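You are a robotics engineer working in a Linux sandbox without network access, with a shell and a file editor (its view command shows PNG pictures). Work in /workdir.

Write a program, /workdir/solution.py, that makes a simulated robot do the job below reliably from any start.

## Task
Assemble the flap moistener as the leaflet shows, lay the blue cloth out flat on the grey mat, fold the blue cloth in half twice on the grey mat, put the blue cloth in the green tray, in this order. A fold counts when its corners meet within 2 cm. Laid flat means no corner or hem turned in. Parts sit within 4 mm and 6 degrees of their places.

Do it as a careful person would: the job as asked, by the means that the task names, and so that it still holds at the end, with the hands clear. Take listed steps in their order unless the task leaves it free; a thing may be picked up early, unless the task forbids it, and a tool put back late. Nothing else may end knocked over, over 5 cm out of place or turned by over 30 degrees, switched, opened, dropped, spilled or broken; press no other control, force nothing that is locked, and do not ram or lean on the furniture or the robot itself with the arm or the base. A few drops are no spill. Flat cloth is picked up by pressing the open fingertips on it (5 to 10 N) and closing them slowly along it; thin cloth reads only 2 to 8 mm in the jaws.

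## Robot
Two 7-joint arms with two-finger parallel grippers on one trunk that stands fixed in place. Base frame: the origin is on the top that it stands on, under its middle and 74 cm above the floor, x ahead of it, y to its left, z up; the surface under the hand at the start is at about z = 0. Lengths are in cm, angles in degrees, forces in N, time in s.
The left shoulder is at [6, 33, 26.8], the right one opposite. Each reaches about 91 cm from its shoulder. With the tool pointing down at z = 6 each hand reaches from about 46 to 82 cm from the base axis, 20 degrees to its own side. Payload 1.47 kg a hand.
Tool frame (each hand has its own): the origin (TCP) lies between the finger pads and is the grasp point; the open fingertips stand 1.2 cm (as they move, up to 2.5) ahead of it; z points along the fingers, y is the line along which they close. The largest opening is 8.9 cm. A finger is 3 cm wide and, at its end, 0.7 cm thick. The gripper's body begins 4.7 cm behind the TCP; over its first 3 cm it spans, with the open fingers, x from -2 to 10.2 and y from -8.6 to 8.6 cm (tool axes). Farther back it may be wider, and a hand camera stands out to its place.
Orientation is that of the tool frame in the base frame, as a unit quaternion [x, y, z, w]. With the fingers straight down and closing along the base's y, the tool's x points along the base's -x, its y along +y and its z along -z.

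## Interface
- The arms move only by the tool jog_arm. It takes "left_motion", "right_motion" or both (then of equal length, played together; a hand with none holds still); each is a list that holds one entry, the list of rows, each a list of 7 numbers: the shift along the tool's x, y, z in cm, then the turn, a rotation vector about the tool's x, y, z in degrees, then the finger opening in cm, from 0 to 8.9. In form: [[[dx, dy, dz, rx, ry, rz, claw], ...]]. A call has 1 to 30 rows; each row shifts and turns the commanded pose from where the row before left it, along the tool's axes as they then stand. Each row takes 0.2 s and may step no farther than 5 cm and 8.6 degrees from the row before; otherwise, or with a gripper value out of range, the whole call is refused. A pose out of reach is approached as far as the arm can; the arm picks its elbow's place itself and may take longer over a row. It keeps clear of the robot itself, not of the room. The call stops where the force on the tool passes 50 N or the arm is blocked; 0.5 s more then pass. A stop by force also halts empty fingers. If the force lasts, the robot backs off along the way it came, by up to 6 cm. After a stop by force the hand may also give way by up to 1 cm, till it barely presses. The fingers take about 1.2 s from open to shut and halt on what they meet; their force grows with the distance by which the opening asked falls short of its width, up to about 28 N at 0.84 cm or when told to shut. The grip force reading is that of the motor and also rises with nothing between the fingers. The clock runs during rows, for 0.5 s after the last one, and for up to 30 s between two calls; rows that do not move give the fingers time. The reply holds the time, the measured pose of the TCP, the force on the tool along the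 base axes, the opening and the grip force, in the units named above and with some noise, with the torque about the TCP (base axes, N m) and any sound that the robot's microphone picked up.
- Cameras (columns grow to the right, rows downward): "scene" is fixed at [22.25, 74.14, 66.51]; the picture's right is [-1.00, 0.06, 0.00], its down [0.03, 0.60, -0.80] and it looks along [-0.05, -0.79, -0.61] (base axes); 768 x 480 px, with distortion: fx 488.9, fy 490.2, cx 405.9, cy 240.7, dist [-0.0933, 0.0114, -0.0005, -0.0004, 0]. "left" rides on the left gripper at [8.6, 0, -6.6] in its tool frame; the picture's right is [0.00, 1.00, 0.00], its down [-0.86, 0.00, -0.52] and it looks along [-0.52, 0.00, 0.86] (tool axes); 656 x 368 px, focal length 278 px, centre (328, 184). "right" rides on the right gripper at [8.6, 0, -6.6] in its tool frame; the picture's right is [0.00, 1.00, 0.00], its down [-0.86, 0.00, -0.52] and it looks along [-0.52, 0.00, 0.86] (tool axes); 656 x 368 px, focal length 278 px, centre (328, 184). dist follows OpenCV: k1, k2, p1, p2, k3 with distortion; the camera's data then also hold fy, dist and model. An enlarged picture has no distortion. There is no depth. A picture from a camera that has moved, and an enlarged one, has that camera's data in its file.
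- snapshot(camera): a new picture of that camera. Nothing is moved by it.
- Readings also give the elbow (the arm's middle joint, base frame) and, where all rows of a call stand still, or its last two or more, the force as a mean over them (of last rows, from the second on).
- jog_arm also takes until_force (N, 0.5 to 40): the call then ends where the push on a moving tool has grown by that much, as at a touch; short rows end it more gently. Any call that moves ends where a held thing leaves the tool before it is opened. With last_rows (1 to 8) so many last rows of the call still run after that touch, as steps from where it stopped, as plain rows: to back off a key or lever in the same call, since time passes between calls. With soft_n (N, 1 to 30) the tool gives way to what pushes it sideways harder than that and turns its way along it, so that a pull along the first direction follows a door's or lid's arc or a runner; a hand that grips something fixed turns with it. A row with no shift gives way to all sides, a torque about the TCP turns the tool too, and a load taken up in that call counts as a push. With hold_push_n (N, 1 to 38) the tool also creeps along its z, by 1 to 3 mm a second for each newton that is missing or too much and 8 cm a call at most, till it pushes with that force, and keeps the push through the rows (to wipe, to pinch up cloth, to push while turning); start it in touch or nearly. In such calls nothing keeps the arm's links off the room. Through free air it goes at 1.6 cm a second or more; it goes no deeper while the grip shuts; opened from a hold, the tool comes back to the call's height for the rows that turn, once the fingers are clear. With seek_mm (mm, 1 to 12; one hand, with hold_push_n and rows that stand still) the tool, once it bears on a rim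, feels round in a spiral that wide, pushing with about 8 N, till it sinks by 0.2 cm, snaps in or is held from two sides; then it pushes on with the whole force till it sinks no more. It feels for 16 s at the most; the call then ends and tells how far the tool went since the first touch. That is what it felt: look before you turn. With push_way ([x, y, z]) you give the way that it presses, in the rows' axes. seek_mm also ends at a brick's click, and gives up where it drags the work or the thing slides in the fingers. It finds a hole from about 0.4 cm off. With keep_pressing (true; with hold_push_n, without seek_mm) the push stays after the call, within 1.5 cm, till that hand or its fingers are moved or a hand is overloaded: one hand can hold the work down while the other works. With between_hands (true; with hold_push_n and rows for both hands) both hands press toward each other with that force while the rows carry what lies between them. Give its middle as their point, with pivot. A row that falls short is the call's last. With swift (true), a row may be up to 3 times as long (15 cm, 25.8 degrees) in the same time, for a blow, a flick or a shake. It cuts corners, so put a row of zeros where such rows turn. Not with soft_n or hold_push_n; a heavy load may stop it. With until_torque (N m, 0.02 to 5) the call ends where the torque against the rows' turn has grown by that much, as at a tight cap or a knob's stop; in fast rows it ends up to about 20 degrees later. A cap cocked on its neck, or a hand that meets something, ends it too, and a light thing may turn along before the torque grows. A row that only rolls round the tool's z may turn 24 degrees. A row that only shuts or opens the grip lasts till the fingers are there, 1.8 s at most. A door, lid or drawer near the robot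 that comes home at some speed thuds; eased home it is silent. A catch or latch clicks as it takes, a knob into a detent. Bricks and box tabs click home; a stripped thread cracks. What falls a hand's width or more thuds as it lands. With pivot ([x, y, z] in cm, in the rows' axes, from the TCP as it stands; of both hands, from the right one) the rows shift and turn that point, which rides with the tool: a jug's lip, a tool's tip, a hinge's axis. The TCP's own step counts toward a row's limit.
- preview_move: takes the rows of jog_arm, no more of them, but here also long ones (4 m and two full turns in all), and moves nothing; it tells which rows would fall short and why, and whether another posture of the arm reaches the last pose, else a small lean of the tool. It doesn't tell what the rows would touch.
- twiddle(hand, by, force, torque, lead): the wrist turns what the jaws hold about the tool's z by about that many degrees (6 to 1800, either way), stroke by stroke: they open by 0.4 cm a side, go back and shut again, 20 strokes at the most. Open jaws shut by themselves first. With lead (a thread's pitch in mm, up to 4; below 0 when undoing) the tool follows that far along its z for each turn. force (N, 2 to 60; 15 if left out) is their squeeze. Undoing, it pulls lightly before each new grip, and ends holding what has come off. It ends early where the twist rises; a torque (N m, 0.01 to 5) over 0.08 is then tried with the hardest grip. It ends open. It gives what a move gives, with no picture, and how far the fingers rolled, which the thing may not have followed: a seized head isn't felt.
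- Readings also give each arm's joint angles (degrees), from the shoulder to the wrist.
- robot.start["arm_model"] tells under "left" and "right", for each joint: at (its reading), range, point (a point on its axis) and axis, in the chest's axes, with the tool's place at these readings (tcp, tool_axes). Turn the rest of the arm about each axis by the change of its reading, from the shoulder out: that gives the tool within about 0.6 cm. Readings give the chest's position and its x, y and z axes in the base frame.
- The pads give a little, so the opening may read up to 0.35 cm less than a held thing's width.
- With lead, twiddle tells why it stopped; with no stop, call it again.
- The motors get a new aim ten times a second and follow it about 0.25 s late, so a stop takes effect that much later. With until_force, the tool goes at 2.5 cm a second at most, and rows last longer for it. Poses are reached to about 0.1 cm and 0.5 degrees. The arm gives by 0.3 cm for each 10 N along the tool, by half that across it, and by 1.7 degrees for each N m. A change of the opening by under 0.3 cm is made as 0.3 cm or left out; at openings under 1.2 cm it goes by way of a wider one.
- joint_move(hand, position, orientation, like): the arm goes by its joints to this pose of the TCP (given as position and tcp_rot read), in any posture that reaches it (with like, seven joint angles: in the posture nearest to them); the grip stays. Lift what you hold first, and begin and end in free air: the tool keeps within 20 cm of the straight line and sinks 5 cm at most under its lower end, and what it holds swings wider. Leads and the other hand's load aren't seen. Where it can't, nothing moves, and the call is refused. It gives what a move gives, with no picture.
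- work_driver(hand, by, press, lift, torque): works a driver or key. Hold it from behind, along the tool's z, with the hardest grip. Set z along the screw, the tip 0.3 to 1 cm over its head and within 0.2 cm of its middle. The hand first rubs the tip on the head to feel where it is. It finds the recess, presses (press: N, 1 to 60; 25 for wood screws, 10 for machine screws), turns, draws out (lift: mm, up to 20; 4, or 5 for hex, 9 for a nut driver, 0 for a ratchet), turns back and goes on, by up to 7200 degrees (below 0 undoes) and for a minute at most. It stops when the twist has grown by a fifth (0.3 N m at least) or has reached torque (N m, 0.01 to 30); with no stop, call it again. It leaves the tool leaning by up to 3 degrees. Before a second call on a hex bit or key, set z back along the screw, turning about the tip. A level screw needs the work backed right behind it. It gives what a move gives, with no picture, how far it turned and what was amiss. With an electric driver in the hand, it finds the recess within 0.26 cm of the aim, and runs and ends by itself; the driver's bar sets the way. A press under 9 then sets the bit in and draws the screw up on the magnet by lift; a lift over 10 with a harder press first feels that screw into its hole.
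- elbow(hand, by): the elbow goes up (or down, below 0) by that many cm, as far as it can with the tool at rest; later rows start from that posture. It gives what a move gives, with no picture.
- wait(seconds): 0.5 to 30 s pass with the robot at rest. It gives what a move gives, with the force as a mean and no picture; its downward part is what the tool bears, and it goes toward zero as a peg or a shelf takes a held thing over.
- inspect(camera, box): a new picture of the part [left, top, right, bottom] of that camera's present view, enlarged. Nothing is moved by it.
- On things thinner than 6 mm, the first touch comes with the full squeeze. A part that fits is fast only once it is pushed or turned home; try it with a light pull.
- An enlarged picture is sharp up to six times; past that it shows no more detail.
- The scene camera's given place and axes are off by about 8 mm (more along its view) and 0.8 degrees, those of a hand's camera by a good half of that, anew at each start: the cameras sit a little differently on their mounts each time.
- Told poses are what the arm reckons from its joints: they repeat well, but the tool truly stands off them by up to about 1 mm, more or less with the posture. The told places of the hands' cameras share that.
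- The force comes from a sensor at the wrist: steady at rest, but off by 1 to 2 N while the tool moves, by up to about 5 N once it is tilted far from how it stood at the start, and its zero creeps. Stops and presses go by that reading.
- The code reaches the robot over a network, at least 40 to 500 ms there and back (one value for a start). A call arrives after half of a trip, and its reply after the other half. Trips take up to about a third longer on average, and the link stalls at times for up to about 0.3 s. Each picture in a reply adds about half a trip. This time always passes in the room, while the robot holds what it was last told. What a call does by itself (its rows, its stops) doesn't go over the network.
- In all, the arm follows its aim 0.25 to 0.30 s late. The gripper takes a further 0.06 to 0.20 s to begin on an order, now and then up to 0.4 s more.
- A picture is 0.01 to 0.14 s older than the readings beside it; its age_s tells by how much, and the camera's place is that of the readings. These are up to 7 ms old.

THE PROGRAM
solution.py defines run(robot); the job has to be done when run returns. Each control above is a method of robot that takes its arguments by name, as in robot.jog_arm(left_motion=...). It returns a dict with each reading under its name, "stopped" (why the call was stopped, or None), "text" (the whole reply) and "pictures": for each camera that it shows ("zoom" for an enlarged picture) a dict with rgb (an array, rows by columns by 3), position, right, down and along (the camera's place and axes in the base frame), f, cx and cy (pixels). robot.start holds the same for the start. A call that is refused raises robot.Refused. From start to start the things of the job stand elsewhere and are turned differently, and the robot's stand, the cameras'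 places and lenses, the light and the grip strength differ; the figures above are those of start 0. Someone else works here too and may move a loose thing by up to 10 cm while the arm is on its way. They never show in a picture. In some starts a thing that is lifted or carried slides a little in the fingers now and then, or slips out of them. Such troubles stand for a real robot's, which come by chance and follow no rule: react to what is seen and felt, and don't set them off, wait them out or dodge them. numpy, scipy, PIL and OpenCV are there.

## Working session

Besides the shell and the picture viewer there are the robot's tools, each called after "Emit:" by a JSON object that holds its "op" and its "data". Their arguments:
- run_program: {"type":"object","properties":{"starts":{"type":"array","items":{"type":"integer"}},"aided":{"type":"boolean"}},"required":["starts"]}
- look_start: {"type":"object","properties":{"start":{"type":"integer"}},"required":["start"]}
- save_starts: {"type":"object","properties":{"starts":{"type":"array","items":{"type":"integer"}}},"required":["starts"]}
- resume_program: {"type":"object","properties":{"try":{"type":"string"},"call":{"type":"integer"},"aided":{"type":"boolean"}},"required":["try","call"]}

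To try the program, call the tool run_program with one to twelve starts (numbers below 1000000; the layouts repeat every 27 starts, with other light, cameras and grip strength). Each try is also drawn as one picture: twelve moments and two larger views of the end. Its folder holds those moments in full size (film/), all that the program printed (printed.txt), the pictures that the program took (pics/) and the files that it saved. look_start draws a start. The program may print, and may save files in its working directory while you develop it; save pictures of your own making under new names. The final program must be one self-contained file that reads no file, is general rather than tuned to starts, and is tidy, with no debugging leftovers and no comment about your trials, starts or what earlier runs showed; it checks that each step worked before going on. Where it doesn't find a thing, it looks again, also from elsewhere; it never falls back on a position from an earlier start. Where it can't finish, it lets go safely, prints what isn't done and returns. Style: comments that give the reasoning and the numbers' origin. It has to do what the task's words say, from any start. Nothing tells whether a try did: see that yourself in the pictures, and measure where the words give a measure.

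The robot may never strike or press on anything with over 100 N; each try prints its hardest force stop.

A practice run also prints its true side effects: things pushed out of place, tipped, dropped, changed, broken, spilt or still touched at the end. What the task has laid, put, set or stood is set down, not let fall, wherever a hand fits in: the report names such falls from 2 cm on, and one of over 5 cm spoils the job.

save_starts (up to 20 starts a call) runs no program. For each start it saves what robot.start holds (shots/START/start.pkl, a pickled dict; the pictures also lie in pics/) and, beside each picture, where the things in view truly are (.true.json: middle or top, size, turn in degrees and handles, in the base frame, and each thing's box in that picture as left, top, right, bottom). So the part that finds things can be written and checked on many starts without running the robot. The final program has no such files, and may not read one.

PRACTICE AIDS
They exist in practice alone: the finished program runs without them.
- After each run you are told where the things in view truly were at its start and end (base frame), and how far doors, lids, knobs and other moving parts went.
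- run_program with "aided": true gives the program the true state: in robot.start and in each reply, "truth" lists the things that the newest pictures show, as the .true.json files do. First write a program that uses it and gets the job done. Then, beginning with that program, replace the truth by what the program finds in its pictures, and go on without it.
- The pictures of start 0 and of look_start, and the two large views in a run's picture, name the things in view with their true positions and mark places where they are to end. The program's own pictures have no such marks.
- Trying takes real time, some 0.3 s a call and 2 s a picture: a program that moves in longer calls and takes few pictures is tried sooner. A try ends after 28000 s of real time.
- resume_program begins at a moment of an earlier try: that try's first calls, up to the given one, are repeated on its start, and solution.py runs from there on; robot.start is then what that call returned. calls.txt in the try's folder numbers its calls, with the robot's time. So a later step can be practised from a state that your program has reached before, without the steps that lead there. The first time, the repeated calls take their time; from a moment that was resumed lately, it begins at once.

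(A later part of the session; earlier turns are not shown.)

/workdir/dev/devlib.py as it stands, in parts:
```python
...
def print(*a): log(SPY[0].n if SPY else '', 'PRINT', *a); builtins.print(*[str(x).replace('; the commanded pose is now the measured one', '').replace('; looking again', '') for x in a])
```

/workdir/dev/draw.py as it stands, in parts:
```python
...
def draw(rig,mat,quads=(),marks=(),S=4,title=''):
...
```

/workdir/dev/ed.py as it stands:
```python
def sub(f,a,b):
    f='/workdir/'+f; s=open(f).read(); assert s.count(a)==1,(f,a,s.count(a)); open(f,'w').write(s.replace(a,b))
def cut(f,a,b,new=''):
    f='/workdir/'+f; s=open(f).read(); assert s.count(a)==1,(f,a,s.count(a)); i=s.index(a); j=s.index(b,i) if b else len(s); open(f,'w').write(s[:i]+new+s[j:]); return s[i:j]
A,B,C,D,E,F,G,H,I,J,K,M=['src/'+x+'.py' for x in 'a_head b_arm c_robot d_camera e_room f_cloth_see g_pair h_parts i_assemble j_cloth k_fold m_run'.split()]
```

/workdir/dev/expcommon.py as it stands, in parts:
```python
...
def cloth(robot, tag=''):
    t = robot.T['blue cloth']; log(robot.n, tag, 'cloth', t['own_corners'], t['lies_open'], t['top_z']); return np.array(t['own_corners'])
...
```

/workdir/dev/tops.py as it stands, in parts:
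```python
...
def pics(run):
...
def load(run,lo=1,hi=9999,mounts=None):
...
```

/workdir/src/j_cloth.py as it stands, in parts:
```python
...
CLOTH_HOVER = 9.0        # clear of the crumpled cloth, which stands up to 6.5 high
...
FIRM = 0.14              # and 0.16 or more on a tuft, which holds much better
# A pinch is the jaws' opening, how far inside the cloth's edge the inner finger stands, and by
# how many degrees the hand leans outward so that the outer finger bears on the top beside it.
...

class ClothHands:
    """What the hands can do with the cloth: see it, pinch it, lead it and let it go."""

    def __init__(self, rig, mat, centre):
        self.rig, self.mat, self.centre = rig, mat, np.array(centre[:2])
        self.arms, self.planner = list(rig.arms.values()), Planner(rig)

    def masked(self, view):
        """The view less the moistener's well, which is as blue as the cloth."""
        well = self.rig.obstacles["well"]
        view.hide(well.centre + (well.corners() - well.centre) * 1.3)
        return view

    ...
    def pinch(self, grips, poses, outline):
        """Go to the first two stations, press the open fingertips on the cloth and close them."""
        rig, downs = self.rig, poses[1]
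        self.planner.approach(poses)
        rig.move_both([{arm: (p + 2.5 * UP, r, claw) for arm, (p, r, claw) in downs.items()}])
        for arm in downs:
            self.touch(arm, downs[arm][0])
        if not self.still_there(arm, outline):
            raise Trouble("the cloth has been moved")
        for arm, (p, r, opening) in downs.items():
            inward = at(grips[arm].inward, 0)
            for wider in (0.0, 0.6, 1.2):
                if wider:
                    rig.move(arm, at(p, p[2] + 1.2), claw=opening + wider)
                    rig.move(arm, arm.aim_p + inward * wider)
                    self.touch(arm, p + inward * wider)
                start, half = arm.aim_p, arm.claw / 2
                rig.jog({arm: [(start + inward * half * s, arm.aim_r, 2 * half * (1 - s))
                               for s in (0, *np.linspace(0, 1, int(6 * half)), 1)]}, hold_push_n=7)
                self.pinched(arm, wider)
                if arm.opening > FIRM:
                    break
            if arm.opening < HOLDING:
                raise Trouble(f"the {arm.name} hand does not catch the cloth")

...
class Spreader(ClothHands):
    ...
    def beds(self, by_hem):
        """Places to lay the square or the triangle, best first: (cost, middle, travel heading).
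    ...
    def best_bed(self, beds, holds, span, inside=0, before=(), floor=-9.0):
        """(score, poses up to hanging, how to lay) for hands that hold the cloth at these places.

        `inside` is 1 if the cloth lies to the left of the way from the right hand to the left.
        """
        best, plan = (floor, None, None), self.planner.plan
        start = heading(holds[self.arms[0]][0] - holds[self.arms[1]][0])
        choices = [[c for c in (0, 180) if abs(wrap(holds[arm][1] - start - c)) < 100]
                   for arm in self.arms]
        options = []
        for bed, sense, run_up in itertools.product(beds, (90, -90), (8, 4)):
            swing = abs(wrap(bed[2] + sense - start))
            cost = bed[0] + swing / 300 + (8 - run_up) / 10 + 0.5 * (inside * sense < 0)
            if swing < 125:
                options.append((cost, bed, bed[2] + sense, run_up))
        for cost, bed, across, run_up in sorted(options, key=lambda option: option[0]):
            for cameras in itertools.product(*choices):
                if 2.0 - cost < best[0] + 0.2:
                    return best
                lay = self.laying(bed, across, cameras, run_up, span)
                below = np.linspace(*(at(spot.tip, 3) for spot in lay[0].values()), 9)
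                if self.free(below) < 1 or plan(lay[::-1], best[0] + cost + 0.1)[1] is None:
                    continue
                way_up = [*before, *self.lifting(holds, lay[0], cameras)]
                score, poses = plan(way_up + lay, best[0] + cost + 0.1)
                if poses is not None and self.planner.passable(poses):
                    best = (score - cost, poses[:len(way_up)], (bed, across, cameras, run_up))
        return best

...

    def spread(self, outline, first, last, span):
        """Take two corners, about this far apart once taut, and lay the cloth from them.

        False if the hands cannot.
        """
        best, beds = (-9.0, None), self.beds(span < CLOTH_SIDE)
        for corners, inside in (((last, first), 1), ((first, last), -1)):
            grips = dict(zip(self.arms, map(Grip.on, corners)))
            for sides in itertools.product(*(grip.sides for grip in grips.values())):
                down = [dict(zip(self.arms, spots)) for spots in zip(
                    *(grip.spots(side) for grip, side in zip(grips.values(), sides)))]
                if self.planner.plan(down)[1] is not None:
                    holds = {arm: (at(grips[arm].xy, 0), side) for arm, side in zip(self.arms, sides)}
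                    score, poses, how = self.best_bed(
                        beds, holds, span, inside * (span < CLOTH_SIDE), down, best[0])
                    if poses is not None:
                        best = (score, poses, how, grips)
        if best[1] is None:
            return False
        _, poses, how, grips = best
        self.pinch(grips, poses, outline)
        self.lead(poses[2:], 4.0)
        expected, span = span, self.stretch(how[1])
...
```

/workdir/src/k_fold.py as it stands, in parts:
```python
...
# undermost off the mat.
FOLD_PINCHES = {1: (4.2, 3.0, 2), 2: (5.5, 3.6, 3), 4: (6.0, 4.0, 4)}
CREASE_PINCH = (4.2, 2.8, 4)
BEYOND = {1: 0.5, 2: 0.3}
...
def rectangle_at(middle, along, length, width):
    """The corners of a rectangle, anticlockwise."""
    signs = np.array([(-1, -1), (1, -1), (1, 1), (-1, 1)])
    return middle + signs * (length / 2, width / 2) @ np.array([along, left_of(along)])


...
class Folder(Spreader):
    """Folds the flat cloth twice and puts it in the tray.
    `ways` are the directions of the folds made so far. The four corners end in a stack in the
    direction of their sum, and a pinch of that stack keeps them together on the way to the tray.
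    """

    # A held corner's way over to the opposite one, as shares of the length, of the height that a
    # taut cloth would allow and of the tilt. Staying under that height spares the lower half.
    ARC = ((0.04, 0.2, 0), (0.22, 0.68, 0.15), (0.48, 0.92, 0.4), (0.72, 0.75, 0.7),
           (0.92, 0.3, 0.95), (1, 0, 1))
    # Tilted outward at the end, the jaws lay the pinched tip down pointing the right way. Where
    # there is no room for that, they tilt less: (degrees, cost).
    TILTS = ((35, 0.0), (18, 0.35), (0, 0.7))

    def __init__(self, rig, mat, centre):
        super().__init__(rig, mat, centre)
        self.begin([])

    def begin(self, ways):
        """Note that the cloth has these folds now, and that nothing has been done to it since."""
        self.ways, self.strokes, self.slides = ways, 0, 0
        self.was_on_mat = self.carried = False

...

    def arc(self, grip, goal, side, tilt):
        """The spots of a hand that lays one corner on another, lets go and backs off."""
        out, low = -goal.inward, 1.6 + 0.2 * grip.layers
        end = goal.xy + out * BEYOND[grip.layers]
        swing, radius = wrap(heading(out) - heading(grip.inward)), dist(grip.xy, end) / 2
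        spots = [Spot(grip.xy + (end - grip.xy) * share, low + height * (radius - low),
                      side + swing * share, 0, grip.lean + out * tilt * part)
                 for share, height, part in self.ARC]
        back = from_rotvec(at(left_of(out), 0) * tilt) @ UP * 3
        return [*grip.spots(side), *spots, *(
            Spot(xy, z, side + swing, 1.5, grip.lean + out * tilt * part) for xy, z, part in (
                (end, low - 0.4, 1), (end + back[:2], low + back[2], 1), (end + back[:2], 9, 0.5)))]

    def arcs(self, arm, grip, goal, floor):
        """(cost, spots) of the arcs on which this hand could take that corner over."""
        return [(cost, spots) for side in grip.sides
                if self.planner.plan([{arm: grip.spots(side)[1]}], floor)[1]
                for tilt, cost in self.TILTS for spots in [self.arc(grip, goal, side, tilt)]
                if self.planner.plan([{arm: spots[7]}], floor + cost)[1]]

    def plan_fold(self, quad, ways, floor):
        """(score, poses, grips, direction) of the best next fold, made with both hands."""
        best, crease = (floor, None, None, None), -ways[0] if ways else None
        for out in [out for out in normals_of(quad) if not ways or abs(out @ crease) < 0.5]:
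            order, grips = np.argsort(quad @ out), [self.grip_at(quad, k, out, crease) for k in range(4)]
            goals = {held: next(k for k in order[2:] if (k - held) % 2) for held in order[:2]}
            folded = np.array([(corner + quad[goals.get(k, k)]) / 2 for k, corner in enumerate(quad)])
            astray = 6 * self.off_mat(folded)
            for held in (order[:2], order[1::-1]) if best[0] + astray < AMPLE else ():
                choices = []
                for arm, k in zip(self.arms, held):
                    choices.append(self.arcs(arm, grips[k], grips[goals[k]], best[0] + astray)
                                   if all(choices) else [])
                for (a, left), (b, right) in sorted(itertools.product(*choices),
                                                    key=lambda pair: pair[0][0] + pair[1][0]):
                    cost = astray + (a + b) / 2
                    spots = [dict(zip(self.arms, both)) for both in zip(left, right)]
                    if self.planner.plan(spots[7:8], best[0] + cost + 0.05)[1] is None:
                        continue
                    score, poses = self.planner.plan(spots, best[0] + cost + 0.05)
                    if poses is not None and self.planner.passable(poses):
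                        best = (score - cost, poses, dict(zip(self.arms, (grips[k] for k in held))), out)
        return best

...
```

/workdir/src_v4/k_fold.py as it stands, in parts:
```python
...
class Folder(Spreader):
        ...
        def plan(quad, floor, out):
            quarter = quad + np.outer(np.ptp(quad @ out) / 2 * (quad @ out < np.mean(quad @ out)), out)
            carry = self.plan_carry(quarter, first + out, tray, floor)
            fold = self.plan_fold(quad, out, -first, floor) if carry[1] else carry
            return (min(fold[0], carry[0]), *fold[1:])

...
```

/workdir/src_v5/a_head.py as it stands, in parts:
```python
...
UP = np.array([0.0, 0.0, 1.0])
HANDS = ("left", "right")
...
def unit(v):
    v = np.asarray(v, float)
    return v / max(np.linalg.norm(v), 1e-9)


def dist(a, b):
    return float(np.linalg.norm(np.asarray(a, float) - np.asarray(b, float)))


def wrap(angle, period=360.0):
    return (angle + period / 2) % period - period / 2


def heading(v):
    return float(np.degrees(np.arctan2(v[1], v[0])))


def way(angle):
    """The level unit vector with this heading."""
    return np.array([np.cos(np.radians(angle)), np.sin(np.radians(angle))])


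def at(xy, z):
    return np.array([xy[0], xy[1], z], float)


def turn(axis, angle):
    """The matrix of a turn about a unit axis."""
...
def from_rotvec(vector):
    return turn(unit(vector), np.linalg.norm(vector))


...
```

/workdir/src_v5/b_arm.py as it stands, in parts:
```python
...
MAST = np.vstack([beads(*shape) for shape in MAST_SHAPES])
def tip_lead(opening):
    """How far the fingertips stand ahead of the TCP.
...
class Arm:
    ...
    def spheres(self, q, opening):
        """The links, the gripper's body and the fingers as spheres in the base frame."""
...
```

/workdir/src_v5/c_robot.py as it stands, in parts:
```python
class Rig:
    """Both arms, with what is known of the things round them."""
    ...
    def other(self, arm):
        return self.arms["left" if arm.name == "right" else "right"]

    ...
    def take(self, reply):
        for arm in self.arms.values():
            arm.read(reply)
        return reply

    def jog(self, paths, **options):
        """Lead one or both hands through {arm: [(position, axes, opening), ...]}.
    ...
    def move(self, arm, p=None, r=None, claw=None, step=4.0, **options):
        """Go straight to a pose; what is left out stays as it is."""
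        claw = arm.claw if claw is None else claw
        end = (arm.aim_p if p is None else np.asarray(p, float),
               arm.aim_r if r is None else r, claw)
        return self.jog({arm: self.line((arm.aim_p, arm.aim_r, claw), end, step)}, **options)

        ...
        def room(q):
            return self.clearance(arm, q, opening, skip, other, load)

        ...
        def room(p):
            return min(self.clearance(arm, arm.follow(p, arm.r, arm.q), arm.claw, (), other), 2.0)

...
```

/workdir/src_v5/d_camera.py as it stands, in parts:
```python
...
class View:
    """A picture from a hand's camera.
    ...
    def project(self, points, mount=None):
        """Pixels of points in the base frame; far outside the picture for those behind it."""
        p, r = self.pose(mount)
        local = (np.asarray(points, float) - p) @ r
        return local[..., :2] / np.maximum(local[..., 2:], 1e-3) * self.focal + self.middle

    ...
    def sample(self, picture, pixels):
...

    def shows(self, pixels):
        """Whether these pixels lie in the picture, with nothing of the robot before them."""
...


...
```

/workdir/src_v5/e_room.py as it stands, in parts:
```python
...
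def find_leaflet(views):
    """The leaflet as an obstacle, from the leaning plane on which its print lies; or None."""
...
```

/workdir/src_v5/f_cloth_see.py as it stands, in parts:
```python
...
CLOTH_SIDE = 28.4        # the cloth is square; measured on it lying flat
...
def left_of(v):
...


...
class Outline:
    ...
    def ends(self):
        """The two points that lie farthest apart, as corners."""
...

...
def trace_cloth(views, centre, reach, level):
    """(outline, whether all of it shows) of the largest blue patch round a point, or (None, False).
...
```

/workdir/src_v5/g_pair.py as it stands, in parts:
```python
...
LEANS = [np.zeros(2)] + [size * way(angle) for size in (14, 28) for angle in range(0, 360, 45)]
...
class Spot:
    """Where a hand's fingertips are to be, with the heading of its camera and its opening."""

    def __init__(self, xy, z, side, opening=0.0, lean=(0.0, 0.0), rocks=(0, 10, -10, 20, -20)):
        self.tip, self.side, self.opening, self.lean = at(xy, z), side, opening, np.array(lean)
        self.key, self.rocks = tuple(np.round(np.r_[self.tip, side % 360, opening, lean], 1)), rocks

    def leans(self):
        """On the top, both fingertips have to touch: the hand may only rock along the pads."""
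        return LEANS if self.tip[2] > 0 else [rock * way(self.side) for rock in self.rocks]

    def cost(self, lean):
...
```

View /workdir/view/a.png

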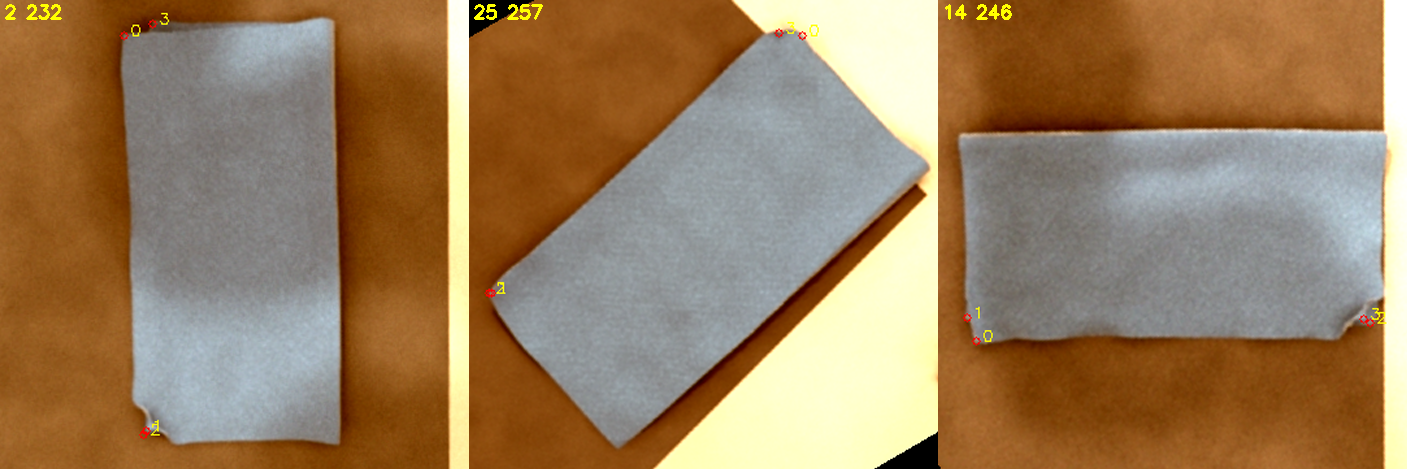

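```bash
cd /workdir/dev; python3 - <<'EOF'
from ed import *
K='src/k_fold.py'
# Spot: stiff
sub(G,'''    def __init__(self, xy, z, side, opening=0.0, lean=(0.0, 0.0), rocks=(0, 10, -10, 20, -20)):
        self.tip, self.side, self.opening, self.lean = at(xy, z), side, opening, np.array(lean)
        self.key, self.rocks = tuple(np.round(np.r_[self.tip, side % 360, opening, lean], 1)), rocks

    def leans(self):
        """On the top, both fingertips have to touch: the hand may only rock along the pads."""
        return LEANS if self.tip[2] > 0 else [rock * way(self.side) for rock in self.rocks]
''','''    def __init__(self, xy, z, side, opening=0.0, lean=(0.0, 0.0), stiff=False):
        self.tip, self.side, self.opening, self.lean = at(xy, z), side, opening, np.array(lean)
        self.key, self.stiff = tuple(np.round(np.r_[self.tip, side % 360, opening, lean], 1)), stiff

    def leans(self):
        """The further leans that it allows. On the top, both fingertips have to touch, so there
        the hand may only rock along the pads."""
        if self.stiff:
            return LEANS[:1]
        return LEANS if self.tip[2] > 0 else [rock * way(self.side) for rock in (0, 10, -10, 20, -20)]
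''')
cut(J,"# A pinch is the jaws' opening","class ClothHands:",'''LAYER = 0.16             # a layer's thickness under a fingertip, from the wrist's torque
# A pinch is the jaws' opening, and how far inside the cloth's edge the inner finger stands.
CORNER_PINCH = (3.0, 3.3)


class Grip:
    """A place to pinch. The inner finger stays there while the outer one gathers the cloth.

    With both fingers on the cloth (`layers` is 0), or with pads that rock, only the uppermost
    layer comes up. To get them all, the outer finger has to scrape along the top beside them.
    """

    def __init__(self, edge, inward, pinch, layers=0, lean=(0.0, 0.0)):
        self.opening, depth = pinch
        self.inward, self.xy, self.lean = inward, edge + inward * depth, np.array(lean)
        self.sides, self.layers = (heading(inward) + 90, heading(inward) - 90), layers

    @classmethod
    def on(cls, corner):
        """A pinch creases the cloth for good, so it takes no more of a corner than it must."""
        return cls(corner.xy + corner.inward * max(corner.cut - 1.0, 0), corner.inward, CORNER_PINCH)

    def dip(self, opening):
        """The outward lean that has one fingertip (0.7 thick) on the layers and one on the top."""
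        return min(np.degrees(self.layers * LAYER / (opening + 0.7)), 10.0)

    def spots(self, side):
        """Over the place, and down on it."""
        xy = self.xy - self.inward * self.opening / 2
        return (Spot(xy, CLOTH_HOVER, side, self.opening, self.lean),
                Spot(xy - unit(self.lean) * 0.8, 0, side, self.opening,
                     self.lean - self.inward * self.dip(self.opening), self.layers > 0))

    def closing(self, p, r, opening):
        """The poses, 3 to a centimetre, in which the jaws shut about the inner fingertip."""
        def to_inner(gap):
            return np.array([0, np.sign(r[:2, 1] @ self.inward) * (gap + 0.7) / 2, tip_lead(opening)])

        path, inner = [], p + r @ to_inner(opening)
        for gap in (opening, *np.linspace(opening, 0, int(3 * opening)), 0):
            leaning = turn(at(left_of(self.inward), 0), self.dip(self.opening) - self.dip(gap)) @ r
            path.append((inner - leaning @ to_inner(gap), leaning, gap))
        return path


''')
sub(J,'''                start, half = arm.aim_p, arm.claw / 2
                rig.jog({arm: [(start + inward * half * s, arm.aim_r, 2 * half * (1 - s))
                               for s in (0, *np.linspace(0, 1, int(6 * half)), 1)]}, hold_push_n=7)
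''','''                rig.jog({arm: grips[arm].closing(arm.aim_p, arm.aim_r, arm.claw)}, hold_push_n=8)
''')
sub(J,"rig.move(arm, at(p, p[2] + 1.2), claw=opening + wider)","rig.move(arm, at(p, p[2] + 1.2), r, opening + wider)")
sub(K,'''FOLD_PINCHES = {1: (4.2, 3.0, 2), 2: (5.5, 3.6, 3), 4: (6.0, 4.0, 4)}
CREASE_PINCH = (4.2, 2.8, 4)''','''FOLD_PINCHES = {1: (4.2, 3.0), 2: (5.8, 3.9), 4: (6.5, 4.5)}
CREASE_PINCH = (4.2, 2.8)''')
cut(K,"    # Tilted outward at the end, the jaws","    def __init__(self, rig, mat, centre):\n        super().__init__(rig, mat, centre)\n        self.begin([])",
'''    # Tilted outward by 35 degrees at the end, the jaws lay the pinched tip down pointing the
    # right way. Where there is no room for that, they tilt less or askew: (cost, outward, aside).
    TILTS = sorted(((35 - tilt) / 35 + abs(aside) / 80, tilt, aside)
                   for tilt in (35, 23, 12, 0) for aside in (0, 14, -14, 28, -28))

''')
cut(K,"    def arc(self, grip, goal, side, tilt):","    def plan_fold(",
'''    def arc(self, grip, goal, side, tilt):
        """The spots of a hand that lays one corner on another, lets go and backs off."""
        out, low = -goal.inward, 1.6 + 0.2 * grip.layers
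        end, lean = goal.xy + out * BEYOND[grip.layers], grip.lean + tilt @ np.array([out, left_of(out)])
        swing, radius = wrap(heading(out) - heading(grip.inward)), dist(grip.xy, end) / 2
        spots = [Spot(grip.xy + (end - grip.xy) * share, low + height * (radius - low),
                      side + swing * share, 0, grip.lean + (lean - grip.lean) * part, share == 1)
                 for share, height, part in self.ARC]
        back = from_rotvec(at(left_of(lean), 0)) @ UP * 3
        return [*grip.spots(side), *spots, Spot(end, low - 0.4, side + swing, 1.5, lean, True),
                Spot(end + back[:2], low + back[2], side + swing, 1.5, lean, True),
                Spot(end + back[:2], 9, side + swing, 1.5, lean / 2)]

    def arcs(self, arm, grip, goal, floor):
        """(cost, spots) of the best few arcs on which this hand could take that corner over."""
        found = []
        for side in grip.sides:
            if self.planner.plan([{arm: grip.spots(side)[1]}], floor)[1]:
                arcs = ((cost, self.arc(grip, goal, side, tilt)) for cost, *tilt in self.TILTS)
                found += itertools.islice((
                    (cost, spots) for cost, spots in arcs
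                    if self.planner.plan([{arm: spot} for spot in spots[7:10]], floor + cost)[1]), 5)
        return found

''')
sub(K,"cost = astray + (a + b) / 2","cost = astray + max(a, b) + min(a, b) / 2")
# turn over
sub(J,'''        `inside` is 1 if the cloth lies to the left of the way from the right hand to the left.
''','''        `inside` is above 0 if the cloth had better lie to the left of the way from the right hand
        to the left one, and its size is what the other side costs.
''')
sub(J,"+ 0.5 * (inside * sense < 0)","+ abs(inside) * (inside * sense < 0)")
sub(J,'''    def spread(self, outline, first, last, span):
        """Take two corners, about this far apart once taut, and lay the cloth from them.

        False if the hands cannot.
        """
''','''    def spread(self, outline, first, last, span, turn_over=False):
        """Take two corners, about this far apart once taut, and lay the cloth from them.

        False if the hands cannot.
        """
        keep = -3.0 if turn_over else 0.5 * (span < CLOTH_SIDE)
''')
sub(J,"beds, holds, span, inside * (span < CLOTH_SIDE), down, best[0])","beds, holds, span, inside * keep, down, best[0])")
EOF
cat > t_room.py <<'EOF'
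# offline: a run's room, and the outline at one of its looks
from draw import *
from tops import pics
def room_of(run,n=None):
    run='/workdir/runs/'+run; rb=type('R',(),{})(); rb.start=pickle.load(open('/workdir/shots/1/start.pkl','rb')); rig=Rig(rb)
    for k,(c,d) in pickle.load(open(run+'/room.pkl','rb')).items(): o=object.__new__(globals()[c]); o.__dict__=d; rig.obstacles[k]=o
    mat=pickle.load(open(run+'/mat.pkl','rb'))[0]; M=pickle.load(open(run+'/mounts.pkl','rb')); job=Folder(rig,mat,mat); out=None
    for d in pics(run) if n else ():
        if d['n']==n:
            rig.take(d['read']); h=d['tag']; rig.arms[h].mount[:]=M[h]; job.views=[job.masked(View(d['pic'],rig.arms[h],[]))]; out=trace_cloth(job.views,(28,0),72,0.2)[0]; out=trace_cloth(job.views,out.centre,36,0.2)[0]
    return rig,mat,job,out
EOF
cat > t_x.py <<'EOF'
from t_room import *
ims=[]
for run,n in (('056_start3',150),('056_start25',149),('056_start2',399)):
    rig,mat,job,o=room_of(run,n); b=job.beds(False); h=job.beds(True); print(run,len(b),[(round(c,1),m.round(),round(t)) for c,m,t in b[:3]],len(h),[(round(c,1),m.round(),round(t)) for c,m,t in h[:9:4]])
    e=o.ends(); print([c.xy for c in e],dist(e[0].xy,e[1].xy))
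    ims.append(draw(rig,mat,[o.loop]+[rectangle_at(m,way(t),22,38) for c,m,t in b[:1]]+[rectangle_at(m,way(t),28.4,28.4) for c,m,t in h[:1]],title=run))
cv2.imwrite('../view/a.png',np.hstack(ims))
EOF
OMP_NUM_THREADS=1 python3 t_x.py
```

```text
056_start3 8 [(3.1, array([20., -7.]), 360), (3.8, array([20.,  6.]), 360), (3.9, array([20., -3.]), 180)] 12 [(np.float64(2.9), array([ 24., -11.]), 315), (3.4, array([ 22., -13.]), 315), (4.5, array([ 20., -15.]), 135)]
[array([ 28.7, -20.7]), array([26.5, 18.2])] 38.93961965196922
056_start25 28 [(0.8, array([ 28., -11.]), 405), (0.8, array([24., -7.]), 360), (1.4, array([24.,  6.]), 360)] 16 [(1.8, array([ 26., -13.]), 225), (2.9, array([ 24., -11.]), 405), (3.4, array([ 22., -13.]), 315)]
[array([ 26.4, -20.3]), array([26.6, 17.8])] 38.129497338339306
056_start2 56 [(0.6, array([40., 27.]), 315), (np.float64(0.6), array([40., 27.]), 270), (np.float64(0.7), array([40., 24.]), 315)] 56 [(np.float64(0.9), array([37., 30.]), 90), (np.float64(1.1), array([40., 30.]), 90), (np.float64(1.2), array([43., 30.]), 90)]
[array([52.9, 17.1]), array([26.6, 41.6])] 35.95431032614884
```

View /workdir/view/a.png

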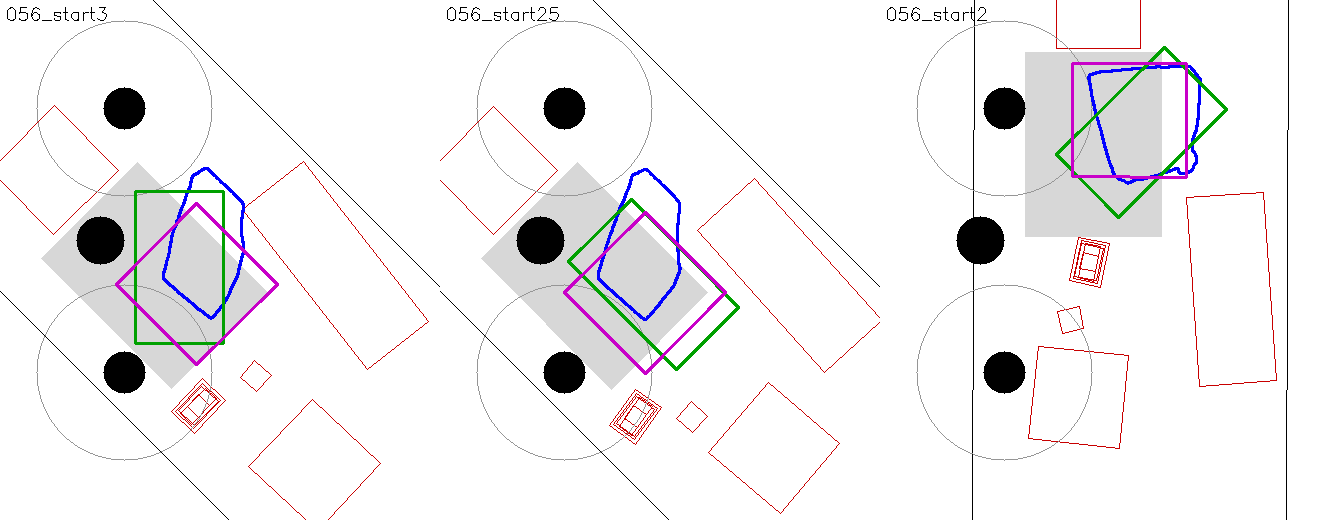

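```bash
cd /workdir/dev; cat >> t_room.py <<'EOF'
def survey_views(run):
    run='/workdir/runs/'+run; rb=type('R',(),{})(); rb.start=pickle.load(open('/workdir/shots/1/start.pkl','rb')); rig=Rig(rb); M=pickle.load(open(run+'/mounts.pkl','rb')); vs=[]; T={}
    for d in pics(run):
        for t in d['truth'] or []: T.setdefault(t['name'],t)
        h=d['tag']
        if h in HANDS and d['pic']['position'][2]>44 and d['n']<42 and len(vs)==(d['n']-4)//3*2+(d['n']-4)%3-1:
            rig.take(d['read']); arm=rig.arms[h]; arm.mount[:]=M[h]; o=rig.other(arm)
            vs.append(View(d['pic'],arm,np.vstack([MAST,arm.spheres(arm.q,arm.opening)[0][arm.link_of<=4],*o.spheres(o.q,o.opening)])))
    return vs,T
EOF
cat > t_x.py <<'EOF'
from t_room import *
rows=[]
for run in ('056_start3','056_start25','056_start6','056_start2'):
    vs,T=survey_views(run); b=find_leaflet(vs); t=T['moistener leaflet']; print(run,len(vs),b.centre,2*b.half,heading(b.axes[:,0]),t['centre'],t['yaw'])
    s,z=np.meshgrid(np.arange(-40,40,0.25),np.arange(30,-2,-0.25)); c=np.array(t['centre'][:2]); c=b.centre[:2]+b.axes[:2,0]*((c-b.centre[:2])@b.axes[:2,0])
    P=at(c,0)+s[...,None]*b.axes[:,0]+(z*np.tan(np.radians(29.6))-b.half[1])[...,None]*b.axes[:,1]+z[...,None]*UP
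    ims=[]
    for v in vs:
        u=v.project(P); ims.append(v.sample(v.rgb[...,::-1].copy(),u)*v.shows(u)[...,None])
    ims.sort(key=lambda i:-(i[:,76:244]>0).mean()); rows.append(np.hstack(ims[:4]))
cv2.imwrite('../view/a.png',np.vstack(rows))
EOF
OMP_NUM_THREADS=1 python3 t_x.py
```

```text
056_start3 12 [58.8 -6.3 13.2] [50.8 19.3 26.5] -51.999999999999986 [61.0, -8.6, 13.3] -52.0
056_start25 12 [62.5 -8.8 13.2] [47.8 19.3 26.5] -46.99999999999999 [63.9, -9.8, 13.3] -47.0
056_start6 12 [27.4 58.6 13.2] [66.2 19.3 26.5] 39.0 [26.9, 58.4, 13.3] 39.0
056_start2 12 [ 62.8 -12.3  13.2] [47.2 19.3 26.5] -86.0 [62.9, -13.5, 13.3] -86.0
```

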